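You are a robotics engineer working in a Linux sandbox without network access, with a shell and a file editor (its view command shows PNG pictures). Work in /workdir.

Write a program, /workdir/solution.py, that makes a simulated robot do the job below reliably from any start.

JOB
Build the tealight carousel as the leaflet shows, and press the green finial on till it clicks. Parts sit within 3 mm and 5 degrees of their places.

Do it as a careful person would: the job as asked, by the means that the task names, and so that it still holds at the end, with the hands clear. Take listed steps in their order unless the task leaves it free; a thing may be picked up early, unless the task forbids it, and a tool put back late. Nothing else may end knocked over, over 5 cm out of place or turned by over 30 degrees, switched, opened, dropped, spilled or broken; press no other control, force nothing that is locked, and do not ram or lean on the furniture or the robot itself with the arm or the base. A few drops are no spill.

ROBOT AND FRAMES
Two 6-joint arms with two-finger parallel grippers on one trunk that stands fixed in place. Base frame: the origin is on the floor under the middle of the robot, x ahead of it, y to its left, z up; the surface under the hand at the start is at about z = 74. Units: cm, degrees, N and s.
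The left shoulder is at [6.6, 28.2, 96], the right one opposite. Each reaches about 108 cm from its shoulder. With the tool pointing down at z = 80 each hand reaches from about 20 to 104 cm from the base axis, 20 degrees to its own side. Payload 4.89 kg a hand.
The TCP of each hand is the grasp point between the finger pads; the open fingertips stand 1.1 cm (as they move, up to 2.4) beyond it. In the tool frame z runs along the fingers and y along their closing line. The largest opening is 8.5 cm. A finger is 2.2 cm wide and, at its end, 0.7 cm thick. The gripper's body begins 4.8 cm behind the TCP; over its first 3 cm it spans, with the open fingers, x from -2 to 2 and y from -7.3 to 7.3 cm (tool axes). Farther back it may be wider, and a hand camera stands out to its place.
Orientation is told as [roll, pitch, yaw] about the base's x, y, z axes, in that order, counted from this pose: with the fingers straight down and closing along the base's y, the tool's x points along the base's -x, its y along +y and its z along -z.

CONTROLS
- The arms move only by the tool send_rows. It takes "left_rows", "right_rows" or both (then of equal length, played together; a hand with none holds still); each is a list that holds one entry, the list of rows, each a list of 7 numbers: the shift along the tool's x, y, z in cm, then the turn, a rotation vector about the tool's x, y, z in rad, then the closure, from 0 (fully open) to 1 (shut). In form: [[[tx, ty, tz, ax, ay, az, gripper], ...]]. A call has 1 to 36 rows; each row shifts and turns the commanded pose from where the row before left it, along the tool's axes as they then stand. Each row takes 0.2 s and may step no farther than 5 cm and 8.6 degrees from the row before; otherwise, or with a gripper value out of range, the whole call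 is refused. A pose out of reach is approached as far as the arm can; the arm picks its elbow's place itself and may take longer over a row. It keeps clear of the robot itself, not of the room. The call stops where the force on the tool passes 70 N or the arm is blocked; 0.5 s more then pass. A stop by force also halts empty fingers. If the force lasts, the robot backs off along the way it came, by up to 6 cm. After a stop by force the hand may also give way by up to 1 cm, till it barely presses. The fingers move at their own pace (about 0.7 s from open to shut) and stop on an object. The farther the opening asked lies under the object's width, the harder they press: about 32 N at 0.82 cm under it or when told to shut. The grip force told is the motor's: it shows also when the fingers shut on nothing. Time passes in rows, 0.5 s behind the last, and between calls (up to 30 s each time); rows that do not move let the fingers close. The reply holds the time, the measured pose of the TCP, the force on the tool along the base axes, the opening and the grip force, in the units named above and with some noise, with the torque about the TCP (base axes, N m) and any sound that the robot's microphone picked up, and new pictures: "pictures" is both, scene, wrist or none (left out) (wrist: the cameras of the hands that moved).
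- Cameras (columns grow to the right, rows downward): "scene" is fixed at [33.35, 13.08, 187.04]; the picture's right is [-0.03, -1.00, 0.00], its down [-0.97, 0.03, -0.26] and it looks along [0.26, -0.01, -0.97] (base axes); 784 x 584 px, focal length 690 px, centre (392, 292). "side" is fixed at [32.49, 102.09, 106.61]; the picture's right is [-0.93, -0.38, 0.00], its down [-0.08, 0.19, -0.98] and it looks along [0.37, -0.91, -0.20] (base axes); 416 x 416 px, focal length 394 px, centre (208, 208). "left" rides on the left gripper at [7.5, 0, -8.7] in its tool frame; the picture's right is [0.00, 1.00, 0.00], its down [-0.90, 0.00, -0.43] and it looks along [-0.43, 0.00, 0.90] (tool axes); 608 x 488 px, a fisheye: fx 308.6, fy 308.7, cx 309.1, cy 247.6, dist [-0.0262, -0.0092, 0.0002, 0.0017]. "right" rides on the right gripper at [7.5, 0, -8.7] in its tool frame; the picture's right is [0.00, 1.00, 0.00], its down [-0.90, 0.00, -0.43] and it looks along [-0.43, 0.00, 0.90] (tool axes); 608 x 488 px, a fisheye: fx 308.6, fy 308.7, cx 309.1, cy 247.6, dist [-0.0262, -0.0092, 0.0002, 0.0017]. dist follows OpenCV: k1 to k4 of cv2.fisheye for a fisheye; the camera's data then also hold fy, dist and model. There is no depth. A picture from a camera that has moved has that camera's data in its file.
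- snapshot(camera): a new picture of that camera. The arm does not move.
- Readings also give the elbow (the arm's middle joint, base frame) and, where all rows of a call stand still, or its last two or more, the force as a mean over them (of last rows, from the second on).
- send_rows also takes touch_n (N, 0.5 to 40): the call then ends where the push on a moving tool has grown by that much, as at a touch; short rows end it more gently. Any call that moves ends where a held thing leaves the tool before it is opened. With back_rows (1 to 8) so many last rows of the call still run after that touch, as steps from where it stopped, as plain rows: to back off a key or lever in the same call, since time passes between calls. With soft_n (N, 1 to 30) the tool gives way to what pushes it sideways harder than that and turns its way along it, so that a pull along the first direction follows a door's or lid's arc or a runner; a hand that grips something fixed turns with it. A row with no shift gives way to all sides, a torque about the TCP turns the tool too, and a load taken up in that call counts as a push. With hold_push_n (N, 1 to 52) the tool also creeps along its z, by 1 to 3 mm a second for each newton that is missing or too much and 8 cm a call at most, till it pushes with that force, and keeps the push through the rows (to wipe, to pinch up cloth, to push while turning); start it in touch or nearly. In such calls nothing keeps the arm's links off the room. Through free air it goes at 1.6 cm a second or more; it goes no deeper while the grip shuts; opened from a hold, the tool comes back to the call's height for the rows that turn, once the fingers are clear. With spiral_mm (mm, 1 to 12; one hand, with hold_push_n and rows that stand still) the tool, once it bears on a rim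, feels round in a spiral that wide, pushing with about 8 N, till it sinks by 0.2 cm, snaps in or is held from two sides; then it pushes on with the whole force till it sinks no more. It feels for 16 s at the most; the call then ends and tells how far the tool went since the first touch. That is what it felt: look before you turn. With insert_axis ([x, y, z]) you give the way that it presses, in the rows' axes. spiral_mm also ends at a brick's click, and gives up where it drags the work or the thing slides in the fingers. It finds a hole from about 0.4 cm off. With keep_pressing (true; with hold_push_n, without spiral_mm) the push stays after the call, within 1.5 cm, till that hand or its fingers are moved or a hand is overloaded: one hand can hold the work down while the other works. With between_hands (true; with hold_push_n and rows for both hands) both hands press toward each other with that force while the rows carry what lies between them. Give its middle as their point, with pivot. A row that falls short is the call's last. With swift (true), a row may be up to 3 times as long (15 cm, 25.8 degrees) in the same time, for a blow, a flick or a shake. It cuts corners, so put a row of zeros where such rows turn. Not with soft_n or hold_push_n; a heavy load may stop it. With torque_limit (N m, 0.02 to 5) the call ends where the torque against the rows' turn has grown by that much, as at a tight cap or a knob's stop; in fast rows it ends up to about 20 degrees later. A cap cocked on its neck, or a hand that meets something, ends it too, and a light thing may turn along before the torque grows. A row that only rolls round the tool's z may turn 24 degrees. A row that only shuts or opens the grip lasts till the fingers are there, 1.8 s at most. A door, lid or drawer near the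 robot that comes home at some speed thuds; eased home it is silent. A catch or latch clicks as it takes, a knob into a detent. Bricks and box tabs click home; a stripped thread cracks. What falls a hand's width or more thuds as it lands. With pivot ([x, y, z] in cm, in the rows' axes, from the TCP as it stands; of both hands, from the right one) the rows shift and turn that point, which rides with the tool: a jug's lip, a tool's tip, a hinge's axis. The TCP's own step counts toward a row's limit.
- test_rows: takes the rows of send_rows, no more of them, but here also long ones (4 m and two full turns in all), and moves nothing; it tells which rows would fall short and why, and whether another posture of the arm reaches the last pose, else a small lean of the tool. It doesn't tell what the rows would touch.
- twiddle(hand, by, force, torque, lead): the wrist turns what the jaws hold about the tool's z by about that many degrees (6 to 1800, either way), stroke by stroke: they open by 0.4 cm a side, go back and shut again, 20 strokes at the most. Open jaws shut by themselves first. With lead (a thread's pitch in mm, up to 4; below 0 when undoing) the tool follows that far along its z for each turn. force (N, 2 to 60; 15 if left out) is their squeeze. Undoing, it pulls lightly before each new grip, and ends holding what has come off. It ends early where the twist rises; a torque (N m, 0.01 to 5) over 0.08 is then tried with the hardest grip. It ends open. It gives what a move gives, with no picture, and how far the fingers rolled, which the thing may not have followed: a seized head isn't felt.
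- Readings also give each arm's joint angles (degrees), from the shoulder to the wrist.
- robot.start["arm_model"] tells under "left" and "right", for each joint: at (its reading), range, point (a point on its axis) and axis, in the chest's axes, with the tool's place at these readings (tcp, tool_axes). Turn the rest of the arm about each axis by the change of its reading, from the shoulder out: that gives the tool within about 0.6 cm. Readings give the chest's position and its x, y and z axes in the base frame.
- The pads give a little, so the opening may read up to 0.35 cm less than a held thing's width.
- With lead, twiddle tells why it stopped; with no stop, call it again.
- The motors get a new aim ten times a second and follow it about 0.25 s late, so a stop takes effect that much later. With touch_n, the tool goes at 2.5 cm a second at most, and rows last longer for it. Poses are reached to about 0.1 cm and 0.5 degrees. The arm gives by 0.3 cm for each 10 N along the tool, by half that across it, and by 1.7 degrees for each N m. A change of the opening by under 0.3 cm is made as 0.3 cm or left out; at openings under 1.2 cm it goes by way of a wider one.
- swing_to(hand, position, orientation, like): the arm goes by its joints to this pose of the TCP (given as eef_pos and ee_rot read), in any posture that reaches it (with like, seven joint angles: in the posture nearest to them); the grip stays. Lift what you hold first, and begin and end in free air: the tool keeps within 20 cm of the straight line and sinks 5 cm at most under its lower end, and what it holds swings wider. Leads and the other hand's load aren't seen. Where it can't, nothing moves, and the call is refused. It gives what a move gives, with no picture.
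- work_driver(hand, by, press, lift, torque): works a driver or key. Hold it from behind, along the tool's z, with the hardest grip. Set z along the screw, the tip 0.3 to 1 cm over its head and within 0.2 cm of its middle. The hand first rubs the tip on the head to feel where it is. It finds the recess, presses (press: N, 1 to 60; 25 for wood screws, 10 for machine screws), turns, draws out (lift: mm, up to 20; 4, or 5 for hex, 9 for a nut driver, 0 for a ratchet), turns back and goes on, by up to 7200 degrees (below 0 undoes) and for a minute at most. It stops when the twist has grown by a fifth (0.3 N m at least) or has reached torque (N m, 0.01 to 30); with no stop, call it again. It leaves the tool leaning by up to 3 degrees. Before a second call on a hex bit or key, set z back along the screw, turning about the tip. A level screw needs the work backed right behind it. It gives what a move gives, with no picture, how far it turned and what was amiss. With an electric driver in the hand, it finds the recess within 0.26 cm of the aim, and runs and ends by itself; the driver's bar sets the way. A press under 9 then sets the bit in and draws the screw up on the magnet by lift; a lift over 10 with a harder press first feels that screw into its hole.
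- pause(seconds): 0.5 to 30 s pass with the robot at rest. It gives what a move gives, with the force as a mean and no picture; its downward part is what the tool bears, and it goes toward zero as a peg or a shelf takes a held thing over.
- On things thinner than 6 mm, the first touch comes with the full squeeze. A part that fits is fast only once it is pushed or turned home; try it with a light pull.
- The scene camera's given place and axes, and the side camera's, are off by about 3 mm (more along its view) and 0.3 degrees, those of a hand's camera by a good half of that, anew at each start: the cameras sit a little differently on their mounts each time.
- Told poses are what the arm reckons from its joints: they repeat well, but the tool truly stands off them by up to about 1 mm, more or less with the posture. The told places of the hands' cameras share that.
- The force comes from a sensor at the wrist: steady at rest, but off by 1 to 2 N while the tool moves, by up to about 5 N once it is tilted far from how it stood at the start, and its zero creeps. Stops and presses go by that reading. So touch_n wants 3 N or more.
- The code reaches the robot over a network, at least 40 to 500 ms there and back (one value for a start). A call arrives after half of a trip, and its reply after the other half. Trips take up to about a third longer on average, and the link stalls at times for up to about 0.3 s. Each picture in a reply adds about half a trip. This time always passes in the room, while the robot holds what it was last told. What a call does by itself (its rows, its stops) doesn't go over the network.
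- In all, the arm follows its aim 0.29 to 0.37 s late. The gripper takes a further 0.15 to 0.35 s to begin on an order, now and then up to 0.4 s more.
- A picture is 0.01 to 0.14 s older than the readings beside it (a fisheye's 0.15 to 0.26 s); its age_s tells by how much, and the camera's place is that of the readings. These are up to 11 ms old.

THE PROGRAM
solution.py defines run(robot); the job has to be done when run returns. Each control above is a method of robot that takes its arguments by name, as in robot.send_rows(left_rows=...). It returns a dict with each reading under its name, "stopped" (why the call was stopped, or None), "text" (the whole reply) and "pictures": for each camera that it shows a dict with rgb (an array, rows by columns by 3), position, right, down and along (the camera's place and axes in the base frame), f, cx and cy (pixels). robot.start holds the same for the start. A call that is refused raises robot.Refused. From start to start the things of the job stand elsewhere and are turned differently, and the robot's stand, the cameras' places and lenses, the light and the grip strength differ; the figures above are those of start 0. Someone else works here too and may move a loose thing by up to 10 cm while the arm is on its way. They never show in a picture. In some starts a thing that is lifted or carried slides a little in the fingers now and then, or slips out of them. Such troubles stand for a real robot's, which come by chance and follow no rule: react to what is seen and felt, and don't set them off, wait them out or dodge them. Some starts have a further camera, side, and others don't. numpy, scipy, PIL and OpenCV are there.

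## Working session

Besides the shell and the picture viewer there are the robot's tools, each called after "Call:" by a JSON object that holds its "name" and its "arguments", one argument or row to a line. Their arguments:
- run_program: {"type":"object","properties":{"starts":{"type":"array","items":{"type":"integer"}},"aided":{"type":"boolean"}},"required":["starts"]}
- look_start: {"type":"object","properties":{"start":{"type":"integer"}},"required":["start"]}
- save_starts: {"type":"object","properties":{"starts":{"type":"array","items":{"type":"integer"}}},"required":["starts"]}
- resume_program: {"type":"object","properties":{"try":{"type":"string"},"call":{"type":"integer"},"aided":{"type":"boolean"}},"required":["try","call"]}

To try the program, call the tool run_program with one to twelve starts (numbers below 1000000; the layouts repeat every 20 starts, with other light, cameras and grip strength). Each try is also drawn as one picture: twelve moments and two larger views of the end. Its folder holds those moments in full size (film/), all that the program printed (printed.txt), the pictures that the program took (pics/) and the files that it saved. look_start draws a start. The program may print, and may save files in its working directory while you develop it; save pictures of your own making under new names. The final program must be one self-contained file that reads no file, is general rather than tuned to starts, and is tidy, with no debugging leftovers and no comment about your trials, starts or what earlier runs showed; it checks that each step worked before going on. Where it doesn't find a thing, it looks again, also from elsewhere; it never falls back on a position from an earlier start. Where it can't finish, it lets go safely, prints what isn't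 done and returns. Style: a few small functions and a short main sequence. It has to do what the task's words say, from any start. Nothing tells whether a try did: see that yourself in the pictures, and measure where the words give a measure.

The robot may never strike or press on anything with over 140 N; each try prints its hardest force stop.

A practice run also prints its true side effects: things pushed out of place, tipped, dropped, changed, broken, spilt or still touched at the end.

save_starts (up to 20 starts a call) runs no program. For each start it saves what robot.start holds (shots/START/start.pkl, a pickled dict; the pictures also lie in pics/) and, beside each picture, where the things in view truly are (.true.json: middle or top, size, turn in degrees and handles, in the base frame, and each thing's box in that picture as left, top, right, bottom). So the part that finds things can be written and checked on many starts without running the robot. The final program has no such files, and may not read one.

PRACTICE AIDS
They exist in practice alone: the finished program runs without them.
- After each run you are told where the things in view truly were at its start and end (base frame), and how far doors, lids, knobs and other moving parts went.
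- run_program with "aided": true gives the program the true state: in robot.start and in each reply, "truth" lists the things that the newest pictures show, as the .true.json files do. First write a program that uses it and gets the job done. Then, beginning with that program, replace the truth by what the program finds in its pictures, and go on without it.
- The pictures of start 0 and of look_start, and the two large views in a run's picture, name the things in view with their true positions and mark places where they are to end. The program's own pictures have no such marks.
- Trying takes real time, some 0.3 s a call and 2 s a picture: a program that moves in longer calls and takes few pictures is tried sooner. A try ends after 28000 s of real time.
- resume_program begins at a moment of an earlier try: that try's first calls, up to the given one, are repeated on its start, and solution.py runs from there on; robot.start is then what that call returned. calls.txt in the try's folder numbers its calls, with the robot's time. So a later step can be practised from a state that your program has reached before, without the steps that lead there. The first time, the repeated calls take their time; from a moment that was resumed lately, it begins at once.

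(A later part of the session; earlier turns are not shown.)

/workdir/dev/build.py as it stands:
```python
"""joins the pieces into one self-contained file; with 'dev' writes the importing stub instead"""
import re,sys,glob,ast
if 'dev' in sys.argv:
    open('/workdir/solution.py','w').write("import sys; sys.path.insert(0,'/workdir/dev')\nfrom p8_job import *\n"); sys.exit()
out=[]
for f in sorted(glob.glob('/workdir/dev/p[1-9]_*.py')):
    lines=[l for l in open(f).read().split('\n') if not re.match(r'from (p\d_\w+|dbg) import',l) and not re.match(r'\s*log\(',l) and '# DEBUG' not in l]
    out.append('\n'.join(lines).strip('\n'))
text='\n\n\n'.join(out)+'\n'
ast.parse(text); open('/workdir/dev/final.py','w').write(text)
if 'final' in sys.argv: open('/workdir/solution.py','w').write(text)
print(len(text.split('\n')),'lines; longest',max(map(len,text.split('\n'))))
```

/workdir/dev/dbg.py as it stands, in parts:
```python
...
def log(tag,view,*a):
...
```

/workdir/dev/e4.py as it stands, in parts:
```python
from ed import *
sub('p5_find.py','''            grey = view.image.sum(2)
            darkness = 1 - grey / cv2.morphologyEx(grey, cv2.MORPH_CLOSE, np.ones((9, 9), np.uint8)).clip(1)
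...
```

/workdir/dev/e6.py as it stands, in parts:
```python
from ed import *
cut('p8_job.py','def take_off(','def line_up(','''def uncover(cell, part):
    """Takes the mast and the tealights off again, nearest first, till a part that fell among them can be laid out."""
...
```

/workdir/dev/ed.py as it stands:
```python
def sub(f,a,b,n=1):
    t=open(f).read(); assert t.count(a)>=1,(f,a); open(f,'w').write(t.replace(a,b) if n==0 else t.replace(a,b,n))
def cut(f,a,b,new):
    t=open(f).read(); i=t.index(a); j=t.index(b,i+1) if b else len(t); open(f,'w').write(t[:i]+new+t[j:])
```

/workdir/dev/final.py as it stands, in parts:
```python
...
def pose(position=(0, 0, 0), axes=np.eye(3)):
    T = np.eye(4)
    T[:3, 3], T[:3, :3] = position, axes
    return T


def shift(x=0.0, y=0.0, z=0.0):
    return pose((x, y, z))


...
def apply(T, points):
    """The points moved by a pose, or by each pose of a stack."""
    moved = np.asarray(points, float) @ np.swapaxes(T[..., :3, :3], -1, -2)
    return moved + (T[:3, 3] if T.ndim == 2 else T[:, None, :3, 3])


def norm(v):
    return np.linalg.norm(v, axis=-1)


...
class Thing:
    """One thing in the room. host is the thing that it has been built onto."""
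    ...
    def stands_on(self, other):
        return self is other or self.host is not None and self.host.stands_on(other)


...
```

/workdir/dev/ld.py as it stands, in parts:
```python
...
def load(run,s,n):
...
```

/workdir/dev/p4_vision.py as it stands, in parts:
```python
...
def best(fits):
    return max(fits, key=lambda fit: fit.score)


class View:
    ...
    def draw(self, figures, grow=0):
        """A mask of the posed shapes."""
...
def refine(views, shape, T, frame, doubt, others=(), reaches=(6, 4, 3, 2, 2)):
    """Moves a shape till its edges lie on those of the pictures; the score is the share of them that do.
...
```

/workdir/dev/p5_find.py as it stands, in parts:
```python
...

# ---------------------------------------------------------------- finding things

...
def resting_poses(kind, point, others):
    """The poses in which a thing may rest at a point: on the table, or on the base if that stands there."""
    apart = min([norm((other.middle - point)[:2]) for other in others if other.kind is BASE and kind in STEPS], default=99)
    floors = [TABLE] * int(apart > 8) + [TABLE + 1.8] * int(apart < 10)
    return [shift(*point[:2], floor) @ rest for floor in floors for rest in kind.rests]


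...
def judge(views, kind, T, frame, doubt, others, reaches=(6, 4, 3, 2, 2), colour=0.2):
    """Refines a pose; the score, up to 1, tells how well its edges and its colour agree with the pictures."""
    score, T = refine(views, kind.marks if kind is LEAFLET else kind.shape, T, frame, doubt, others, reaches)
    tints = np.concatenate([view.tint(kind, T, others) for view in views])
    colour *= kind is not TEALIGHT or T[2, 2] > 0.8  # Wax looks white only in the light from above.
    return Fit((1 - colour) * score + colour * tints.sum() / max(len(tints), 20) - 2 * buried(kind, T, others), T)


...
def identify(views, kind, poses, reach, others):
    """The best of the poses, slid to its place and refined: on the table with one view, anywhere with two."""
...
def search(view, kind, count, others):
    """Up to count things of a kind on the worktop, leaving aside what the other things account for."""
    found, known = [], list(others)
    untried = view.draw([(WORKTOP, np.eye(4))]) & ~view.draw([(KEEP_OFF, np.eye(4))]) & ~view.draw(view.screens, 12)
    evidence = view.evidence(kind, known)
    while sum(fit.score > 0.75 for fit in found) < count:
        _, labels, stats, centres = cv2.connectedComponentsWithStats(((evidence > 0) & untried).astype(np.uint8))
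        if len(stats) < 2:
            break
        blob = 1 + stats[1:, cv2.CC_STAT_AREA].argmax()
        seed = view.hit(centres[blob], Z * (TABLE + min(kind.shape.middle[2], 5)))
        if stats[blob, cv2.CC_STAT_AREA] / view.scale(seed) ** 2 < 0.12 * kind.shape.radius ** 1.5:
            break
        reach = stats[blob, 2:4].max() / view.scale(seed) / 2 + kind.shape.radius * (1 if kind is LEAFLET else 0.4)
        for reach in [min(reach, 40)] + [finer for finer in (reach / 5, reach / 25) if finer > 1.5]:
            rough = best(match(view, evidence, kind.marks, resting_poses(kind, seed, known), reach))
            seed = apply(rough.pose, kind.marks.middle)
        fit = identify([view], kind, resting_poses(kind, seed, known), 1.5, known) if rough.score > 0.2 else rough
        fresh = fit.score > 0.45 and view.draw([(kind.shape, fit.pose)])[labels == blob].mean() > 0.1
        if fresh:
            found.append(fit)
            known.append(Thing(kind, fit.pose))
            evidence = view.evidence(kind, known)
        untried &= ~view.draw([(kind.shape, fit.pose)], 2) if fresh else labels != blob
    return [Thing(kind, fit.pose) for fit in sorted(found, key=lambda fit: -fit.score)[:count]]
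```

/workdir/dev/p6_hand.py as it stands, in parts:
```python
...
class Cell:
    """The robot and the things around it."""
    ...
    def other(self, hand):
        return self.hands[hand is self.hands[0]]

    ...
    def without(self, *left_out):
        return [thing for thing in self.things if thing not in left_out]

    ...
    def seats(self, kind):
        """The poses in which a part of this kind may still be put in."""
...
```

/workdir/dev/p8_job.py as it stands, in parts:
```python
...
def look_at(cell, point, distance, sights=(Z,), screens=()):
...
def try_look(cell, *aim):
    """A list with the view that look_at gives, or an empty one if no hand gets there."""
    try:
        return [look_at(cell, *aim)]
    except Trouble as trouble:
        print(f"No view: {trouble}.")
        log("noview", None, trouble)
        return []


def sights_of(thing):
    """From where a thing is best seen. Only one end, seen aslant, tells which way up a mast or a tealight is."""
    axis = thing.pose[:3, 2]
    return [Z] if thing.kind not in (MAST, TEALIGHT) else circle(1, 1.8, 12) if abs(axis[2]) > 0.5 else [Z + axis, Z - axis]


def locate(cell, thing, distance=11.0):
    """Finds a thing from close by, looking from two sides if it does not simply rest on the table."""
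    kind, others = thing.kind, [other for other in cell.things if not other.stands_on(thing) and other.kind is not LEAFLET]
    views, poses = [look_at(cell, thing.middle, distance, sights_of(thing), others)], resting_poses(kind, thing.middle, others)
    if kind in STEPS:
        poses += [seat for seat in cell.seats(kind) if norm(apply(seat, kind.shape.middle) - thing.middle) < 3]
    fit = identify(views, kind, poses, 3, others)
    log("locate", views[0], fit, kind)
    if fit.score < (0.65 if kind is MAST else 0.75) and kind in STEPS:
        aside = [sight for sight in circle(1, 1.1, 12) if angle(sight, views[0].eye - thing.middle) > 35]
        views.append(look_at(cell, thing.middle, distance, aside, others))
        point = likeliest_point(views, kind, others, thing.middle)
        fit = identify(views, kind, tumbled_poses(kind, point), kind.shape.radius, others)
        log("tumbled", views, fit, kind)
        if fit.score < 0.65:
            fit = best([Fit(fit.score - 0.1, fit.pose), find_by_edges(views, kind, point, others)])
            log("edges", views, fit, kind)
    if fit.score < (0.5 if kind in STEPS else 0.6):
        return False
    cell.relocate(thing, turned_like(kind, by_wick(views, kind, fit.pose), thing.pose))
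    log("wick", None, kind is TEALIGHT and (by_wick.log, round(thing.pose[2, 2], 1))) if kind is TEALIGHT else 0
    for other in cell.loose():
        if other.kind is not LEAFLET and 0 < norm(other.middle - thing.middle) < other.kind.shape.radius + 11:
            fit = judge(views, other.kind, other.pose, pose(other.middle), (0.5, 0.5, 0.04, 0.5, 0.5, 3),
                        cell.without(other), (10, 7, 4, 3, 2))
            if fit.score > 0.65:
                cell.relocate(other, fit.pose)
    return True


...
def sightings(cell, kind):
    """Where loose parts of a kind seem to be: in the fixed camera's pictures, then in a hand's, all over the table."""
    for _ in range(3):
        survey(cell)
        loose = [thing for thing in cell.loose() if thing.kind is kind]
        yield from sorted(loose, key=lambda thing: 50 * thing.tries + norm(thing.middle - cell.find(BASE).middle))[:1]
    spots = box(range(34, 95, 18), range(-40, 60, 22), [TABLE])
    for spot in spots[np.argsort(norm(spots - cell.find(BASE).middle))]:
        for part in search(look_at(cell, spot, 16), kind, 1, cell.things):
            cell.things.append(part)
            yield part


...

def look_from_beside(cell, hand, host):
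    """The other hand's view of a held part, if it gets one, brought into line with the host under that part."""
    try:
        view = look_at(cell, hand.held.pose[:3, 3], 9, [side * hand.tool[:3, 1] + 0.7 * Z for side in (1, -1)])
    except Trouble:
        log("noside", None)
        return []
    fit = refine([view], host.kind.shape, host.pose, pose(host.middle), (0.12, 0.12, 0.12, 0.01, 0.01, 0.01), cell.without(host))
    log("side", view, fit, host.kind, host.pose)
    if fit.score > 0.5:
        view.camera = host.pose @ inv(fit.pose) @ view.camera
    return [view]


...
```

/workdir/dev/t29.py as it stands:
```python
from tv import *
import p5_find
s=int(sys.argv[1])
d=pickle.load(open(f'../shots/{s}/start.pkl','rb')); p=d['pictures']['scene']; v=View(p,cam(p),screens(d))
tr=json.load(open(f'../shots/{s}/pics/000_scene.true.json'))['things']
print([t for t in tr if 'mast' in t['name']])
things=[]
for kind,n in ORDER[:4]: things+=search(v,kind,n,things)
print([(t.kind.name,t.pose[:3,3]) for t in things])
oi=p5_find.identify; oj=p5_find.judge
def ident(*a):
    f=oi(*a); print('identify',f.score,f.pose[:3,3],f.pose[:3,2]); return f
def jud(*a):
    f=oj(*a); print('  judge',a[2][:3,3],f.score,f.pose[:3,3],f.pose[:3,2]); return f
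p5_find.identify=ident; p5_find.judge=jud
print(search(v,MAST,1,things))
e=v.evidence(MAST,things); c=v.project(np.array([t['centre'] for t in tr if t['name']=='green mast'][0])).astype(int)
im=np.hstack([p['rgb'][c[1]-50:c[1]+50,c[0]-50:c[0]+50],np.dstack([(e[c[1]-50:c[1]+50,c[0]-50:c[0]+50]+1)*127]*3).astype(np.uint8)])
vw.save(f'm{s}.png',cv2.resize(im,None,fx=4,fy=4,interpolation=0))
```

View /workdir/v/m.png

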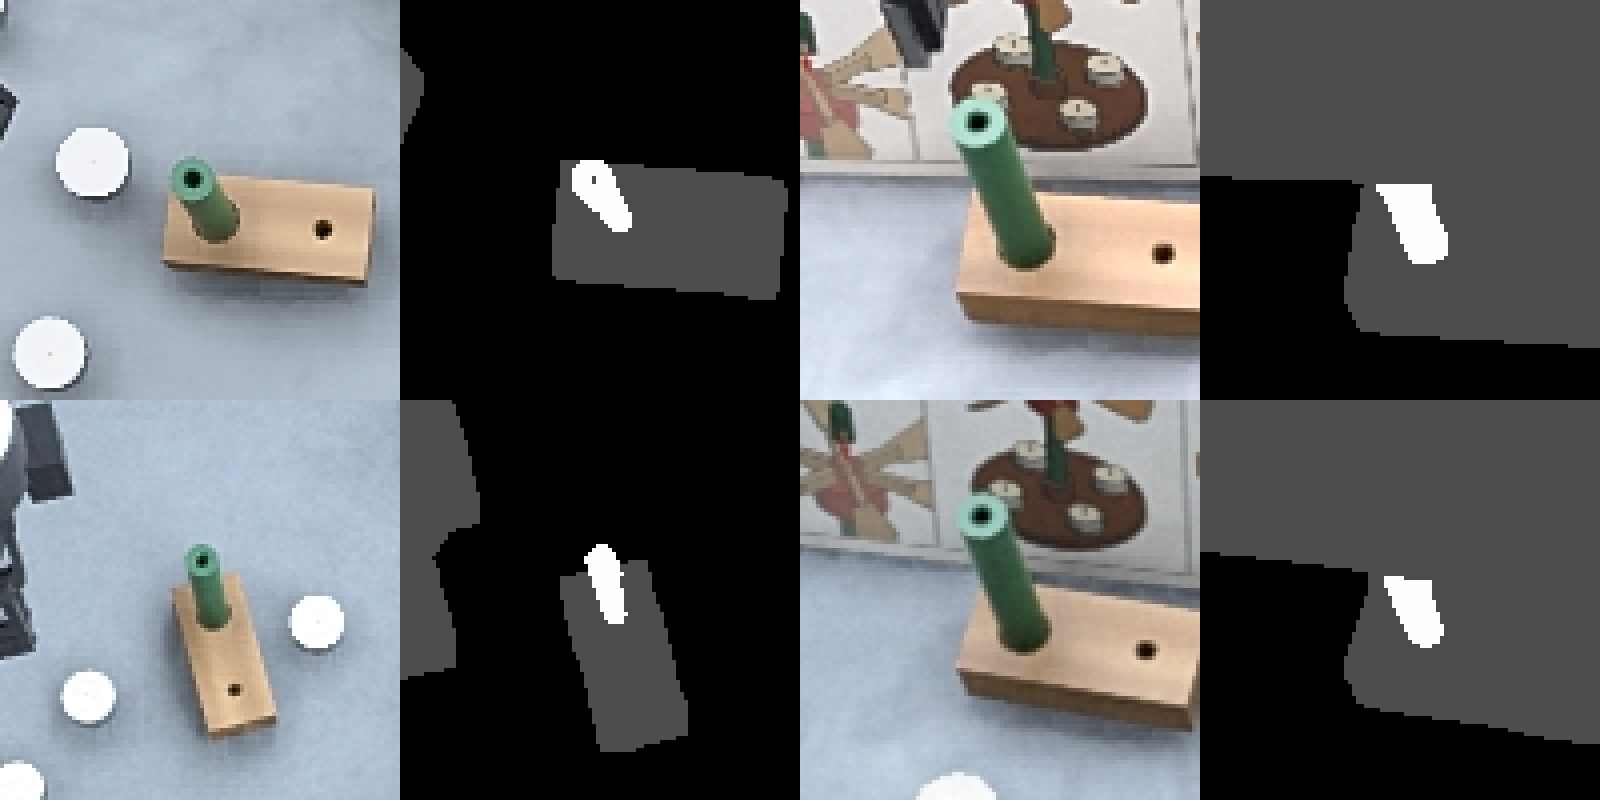

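```bash
cd /workdir/dev; cat > t31.py <<'E'
import json,numpy as np
for L in range(20):
    T={}
    for s in (L,200+L,220+L,240+L,260+L,280+L):
        for c in ('scene','left','right'):
            try:
                for t in json.load(open(f'../shots/{s}/pics/000_{c}.true.json'))['things']: T[t['name']]=t
            except Exception as e: pass
    if L==0: print(list(T))
    b=[t for n,t in T.items() if 'block' in n][0]; m=T['green mast']; sp=[t for n,t in T.items() if 'spindle' in n][0]
    a=np.radians(b['yaw']); R=np.array([[np.cos(a),np.sin(a)],[-np.sin(a),np.cos(a)]])
    print(L,b['yaw'],'mast',(R@(np.array(m['centre'])-b['centre'])[:2]).round(1),m['centre'][2],'sp',(R@(np.array(sp['centre'])-b['centre'])[:2]).round(1),sp['centre'][2])
E
python t31.py; sed -e 's/ORDER\[:4\]/ORDER[:8]/; s/search(v,MAST,1,things)/[t.middle for t in search(v,VANE,6,things)]/; s/^p5_find.identify=ident; .*/p5_find.identify=ident/; /^e=v.evidence/,$d; /mast. in t/d' t29.py > t32.py; python t32.py 296 | tail -12
```

```text
['carousel base', 'tealight', 'green mast', 'brass spindle', 'red hub', 'wooden vane', 'green finial', 'vane holder', 'mast holder', 'leaflet']
[('base', array([72.74,  3.05, 74.02])), ('leaflet', array([88.74, 30.11, 74.04])), ('block', array([77.74, 26.16, 74.  ])), ('holder', array([ 71.91, -25.02,  74.02])), ('mast', array([77.85, 29.  , 74.59])), ('hub', array([ 51.8 , -19.28,  73.99])), ('finial', array([86.34, -2.78, 74.89])), ('tealight', array([68.8 , 18.41, 73.99])), ('tealight', array([56.08, 19.31, 73.99])), ('tealight', array([63.11, 36.79, 73.99])), ('tealight', array([71.6 , 38.22, 73.99]))]
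identify 0.9177459483775183 [ 53.07 -32.35  74.47] [ 0.14  0.99 -0.  ]
identify 0.8924066309538332 [ 87.52 -40.71  74.49] [-1.   -0.09  0.  ]
identify 0.9069360592872048 [50.85  2.63 74.46] [ 0.67  0.74 -0.  ]
identify 0.9101178689343608 [ 75.56 -15.93  74.5 ] [-0.51  0.86 -0.  ]
identify 0.9072088600199083 [ 75.56 -15.93  74.5 ] [-0.51  0.86 -0.  ]
identify 0.8979707679748491 [53.47 -9.72 74.48] [0.22 0.98 0.  ]
identify 0.38206781648818505 [76.21 -3.61 76.26] [-0.99  0.13  0.  ]
identify 0.41704117190004064 [66.62 -3.42 76.25] [-0.99  0.15 -0.  ]
identify 0.37548243128178266 [66.64  6.46 76.27] [ 0.25 -0.97  0.  ]
identify 0.31995508576062426 [65.59  7.86 76.27] [-0.51  0.86 -0.  ]
[array([ 57.56, -33.16,  75.12]), array([ 79.57, -13.76,  75.13]), array([54.09, -0.58, 75.12]), array([ 57.87, -10.88,  75.12]), array([ 87.3 , -36.15,  75.12])]Traceback (most recent call last):
  File "/workdir/dev/t31.py", line 10, in <module>
    b=[t for n,t in T.items() if 'block' in n][0]; m=T['green mast']; sp=[t for n,t in T.items() if 'spindle' in n][0]
      ~~~~~~~~~~~~~~~~~~~~~~~~~~~~~~~~~~~~~~~~^^^
IndexError: list index out of range
```

```bash
cd /workdir/dev; sed -i "s/if 'block' in n/if 'mast holder' in n/" t31.py; python t31.py | tail -20
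```

```text
['carousel base', 'tealight', 'green mast', 'brass spindle', 'red hub', 'wooden vane', 'green finial', 'vane holder', 'mast holder', 'leaflet']
0 -106.0 mast [-2.8  0. ] 80.3 sp [9.9 4.2] 77.5
1 -86.0 mast [-2.8 -0. ] 80.3 sp [15.5 -6.2] 77.5
2 -72.0 mast [-2.8 -0.1] 80.3 sp [22.5  4.9] 77.5
3 -88.0 mast [-2.8 -0. ] 80.3 sp [ 12.2 -10.8] 77.5
4 -89.0 mast [-2.8 -0.1] 80.3 sp [  2.4 -10.2] 77.5
5 -88.0 mast [-2.8 -0. ] 80.3 sp [21.4 21.4] 77.5
6 -89.0 mast [-2.8  0. ] 80.3 sp [26.4 14.4] 77.5
7 -98.0 mast [-2.7  0. ] 80.3 sp [ -4.  -10.3] 77.5Traceback (most recent call last):
  File "/workdir/dev/t31.py", line 10, in <module>
    b=[t for n,t in T.items() if 'mast holder' in n][0]; m=T['green mast']; sp=[t for n,t in T.items() if 'spindle' in n][0]
      ~~~~~~~~~~~~~~~~~~~~~~~~~~~~~~~~~~~~~~~~~~~~~~^^^
IndexError: list index out of range
```

```bash
cd /workdir/dev; sed -i "s/    b=\[t for n,t in T.items() if 'mast holder' in n\]\[0\];/    b=T.get('mast holder',dict(yaw=0,centre=[0,0,0]));/; s/sp\['centre'\]\[2\])/sp['centre'][2],'vane holder' in T, T['green finial']['centre'][2])/" t31.py; python t31.py | tail -12
```

```text
8 0 mast [74.2 41.3] 80.3 sp [48.3 18.6] 77.5 True 74.9
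9 -101.0 mast [-2.9  0.1] 80.3 sp [8.4 2. ] 77.5 True 74.9
10 -97.0 mast [-2.8 -0. ] 80.3 sp [7.9 6.9] 77.5 True 74.9
11 -99.0 mast [-2.8 -0. ] 80.3 sp [ 4.6 -8.5] 77.5 True 74.9
12 -89.0 mast [-2.8  0. ] 80.3 sp [27.7 10.3] 77.5 True 74.9
13 -87.0 mast [-2.7  0. ] 80.3 sp [ 0.2 -9.5] 77.5 True 74.9
14 0 mast [74.1 37.7] 80.3 sp [62.  26.3] 77.5 True 74.9
15 -105.0 mast [-2.8 -0. ] 80.3 sp [ 3.9 -6.9] 77.5 True 74.9
16 -93.0 mast [-2.7 -0. ] 80.3 sp [7.7 7.7] 77.5 True 74.9
17 -93.0 mast [-2.7  0.1] 80.3 sp [  7.7 -11.8] 77.5 True 74.9
18 -102.0 mast [-2.8  0. ] 80.3 sp [12.2  4.8] 77.5 True 74.9
19 -94.0 mast [-2.8 -0.1] 80.3 sp [  5.  -22.1] 77.5 True 74.9
```

```bash
cd /workdir/dev; cat > e7.py <<'E'
from ed import *
sub('p5_find.py','''    found, known = [], list(others)
    untried''','''    holes = [thing.pose @ shift(x, 0, 0.6) for thing in others if thing.kind is BLOCK and kind is MAST for x in (2.8, -2.8)]
    standing = [judge([view], kind, T, T, (0.4, 0.4, 0.04, 0.5, 0.5, 1), others, (3, 2, 1.5), 0.5) for T in holes * count]
    if standing and best(standing).score > 0.5:
        return [Thing(kind, best(standing).pose)]
    found, known = [], list(others)
    untried''')
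sub('p5_find.py','''        fresh = fit.score > 0.45 and view.draw([(kind.shape, fit.pose)])[labels == blob].mean() > 0.1
''','''        fresh = fit.score > 0.45 and view.draw([(kind.shape, fit.pose)])[labels > 0].sum() > 0.1 * stats[blob, cv2.CC_STAT_AREA]
''')
cut('p8_job.py','def locate(','    log("locate"','''def locate(cell, thing, distance=11.0):
    """Finds a thing from close by, looking from two sides if it does not simply rest on the table."""
    kind, others = thing.kind, [other for other in cell.things if not other.stands_on(thing) and other.kind is not LEAFLET]
    views, poses = try_look(cell, thing.middle, distance, sights_of(thing), others), resting_poses(kind, thing.middle, others)
    if not views:
        return False
    if kind in STEPS:
        poses += [seat for seat in cell.seats(kind) if norm(apply(seat, kind.shape.middle) - thing.middle) < 3]
    fit = identify(views, kind, poses, 3, others)
''')
sub('p8_job.py','''        views.append(look_at(cell, thing.middle, distance, aside, others))
        point =''','''        views += try_look(cell, thing.middle, distance, aside, others)
    if len(views) == 2:
        point =''')
sub('p8_job.py','''        for part in search(look_at(cell, spot, 16), kind, 1, cell.things):
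            cell.things.append(part)
            yield part
''','''        for view in try_look(cell, spot, 16):
            for part in search(view, kind, 1, cell.things):
                cell.things.append(part)
                yield part
''')
cut('p8_job.py','def look_from_beside(','# ------','''def look_from_beside(cell, hand, host):
    """The other hand's view of a held part, if it gets one, brought into line with the host under that part."""
    views = try_look(cell, hand.held.pose[:3, 3], 9, [side * hand.tool[:3, 1] + 0.7 * Z for side in (1, -1)])
    for view in views:
        fit = refine([view], *host.figure, pose(host.middle), (0.12, 0.12, 0.12, 0.01, 0.01, 0.01), cell.without(host))
        log("side", view, fit, host.kind, host.pose)
        if fit.score > 0.5:
            view.camera = host.pose @ inv(fit.pose) @ view.camera
    return views


''')
sub('p8_job.py','''        print(f"No view: {trouble}.")
''','')
sub('p8_job.py','''    except Trouble as trouble:
        log("noview", None, trouble)
''','''    except Trouble:
        log("noview", None, *cell.hands)
''')
E
python e7.py; (OMP_NUM_THREADS=1 python t28.py 200 299)
```

```text
214 [173. 183. 195.]  hold@67,-14:2
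219 [163. 169. 178.]  fini@48,-5:99
226 [165. 190. 208.]  teal@50,36:2
237 [177. 179. 183.]  fini@46,-4:99
244 [183. 195. 206.]  teal@74,45:2
268 [181. 188. 198.]  fini@49,12:2
269 [186. 203. 214.]  spin@74,24:99
100 [138. 145. 151.] [214. 236. 253.] 0.7932692 0.9836956
```

```bash
cd /workdir/dev; cat > t33.py <<'E'
from p7_plan import *
import pickle, json, collections
np.set_printoptions(precision=2,suppress=True,linewidth=200)
class R: pass
W=collections.defaultdict(list); C=[]; miss=[]
for s in list(range(20))+list(range(200,300)):
    r=R(); r.start=pickle.load(open(f'../shots/{s}/start.pkl','rb')); c=Cell(r); W[s%20].append(float(c.wall))
    for h in c.hands:
        if h.calibrations: C.append(h.calibrations[0])
        else: miss.append((s,h.name))
print({k:v for k,v in W.items() if np.ptp(v)>1.5}, np.round([np.ptp(v) for v in W.values()],1)); C=np.array(C); C[:,3:]=np.degrees(C[:,3:]); print(len(C),C.mean(0),C.std(0),np.abs(C).max(0),miss)
E
python t33.py
```

```text
{2: [100.0, 104.25, 104.75, 105.25, 103.75, 104.75], 6: [103.75, 105.25, 103.25, 104.25, 104.25, 104.5], 7: [104.25, 105.0, 105.5, 106.0, 104.5, 104.0], 9: [109.75, 109.5, 109.75, 110.75, 108.5, 109.0], 17: [101.25, 99.0, 100.0, 99.5, 100.5, 99.0], 18: [103.75, 105.25, 105.75, 104.25, 105.25, 105.0]} [1.2 1.5 5.2 0.8 0.8 1.2 2.  2.  1.5 2.2 1.  1.  1.5 1.  1.2 0.5 1.2 2.2 2.  1.2]
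239 [ 0.03  0.03 -0.03 -0.04  0.03  0.  ] [0.09 0.11 0.21 0.02 0.04 0.1 ] [0.25 0.28 0.71 0.09 0.14 0.25] [(215, 'left')]
```

```bash
cd /workdir/dev; python build.py dev; cat ../solution.py; python -c "import p8_job"; cat st.py | head -40
```

```text
import sys; sys.path.insert(0,'/workdir/dev')
from p8_job import *
"""stats of a run: insertion stops, held fits, troubles"""
import re,glob,collections,sys
D=collections.defaultdict(list); H=collections.defaultdict(list); S=collections.defaultdict(list); import numpy as np
for r in sys.argv[1:]:
  for f in sorted(glob.glob(f'/workdir/runs/{int(r):03d}_start*/log.txt')):
    kind=None; L=open(f).read().split('\n'); s=f.split('start')[1].split('/')[0]
    for i,l in enumerate(L):
        w=l.split()
        if len(w)<3: continue
        if w[1]=='install': kind=w[2]
        if w[1]=='in':
            z=l.split('|')[0].split()[-1]; t=next((x for x in L[i+1:i+3] if ' seated ' in x),None)
            D[kind].append((float(z),t and float(t.split()[4]),f'{s}#{w[0]}'))
        if w[1] in('held','side','measure','locate','tumbled'): S[w[1]+' '+w[2]].append((float(w[3]),f'{s}#{w[0]}'))
        if w[1]=='held' and (np.linalg.norm([float(x) for x in w[5:8]])>.4 or abs(float(w[10]))>4): H[w[2]].append(f'{s}#{w[0]}({w[3]} {w[5]} {w[7]} {w[10]})')
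        if w[1] in('noside',): H['noside'].append(f'{s}#{w[0]}')
for k,v in D.items():
    ok=[x for x in v if x[1] is not None]; z=[x[0] for x in ok]; t=[x[1] for x in ok]
    print(k,len(ok),f'stop {min(z):.2f} {np.median(z):.2f} {max(z):.2f} seated {min(t):.2f} {np.median(t):.2f} {max(t):.2f}' if ok else '','SHORT',[f'{x[2]}:{x[0]}' for x in v if x[1] is None])
for k,v in H.items(): print('slid',k,' '.join(v).replace('0.','.'))
print(' | '.join(f'{k} {np.median([x[0] for x in v]):.2f}'+''.join(f' {a:.2f}@{b}' for a,b in sorted(v)[:4] if a<.62) for k,v in sorted(S.items())).replace('0.','.'))
```

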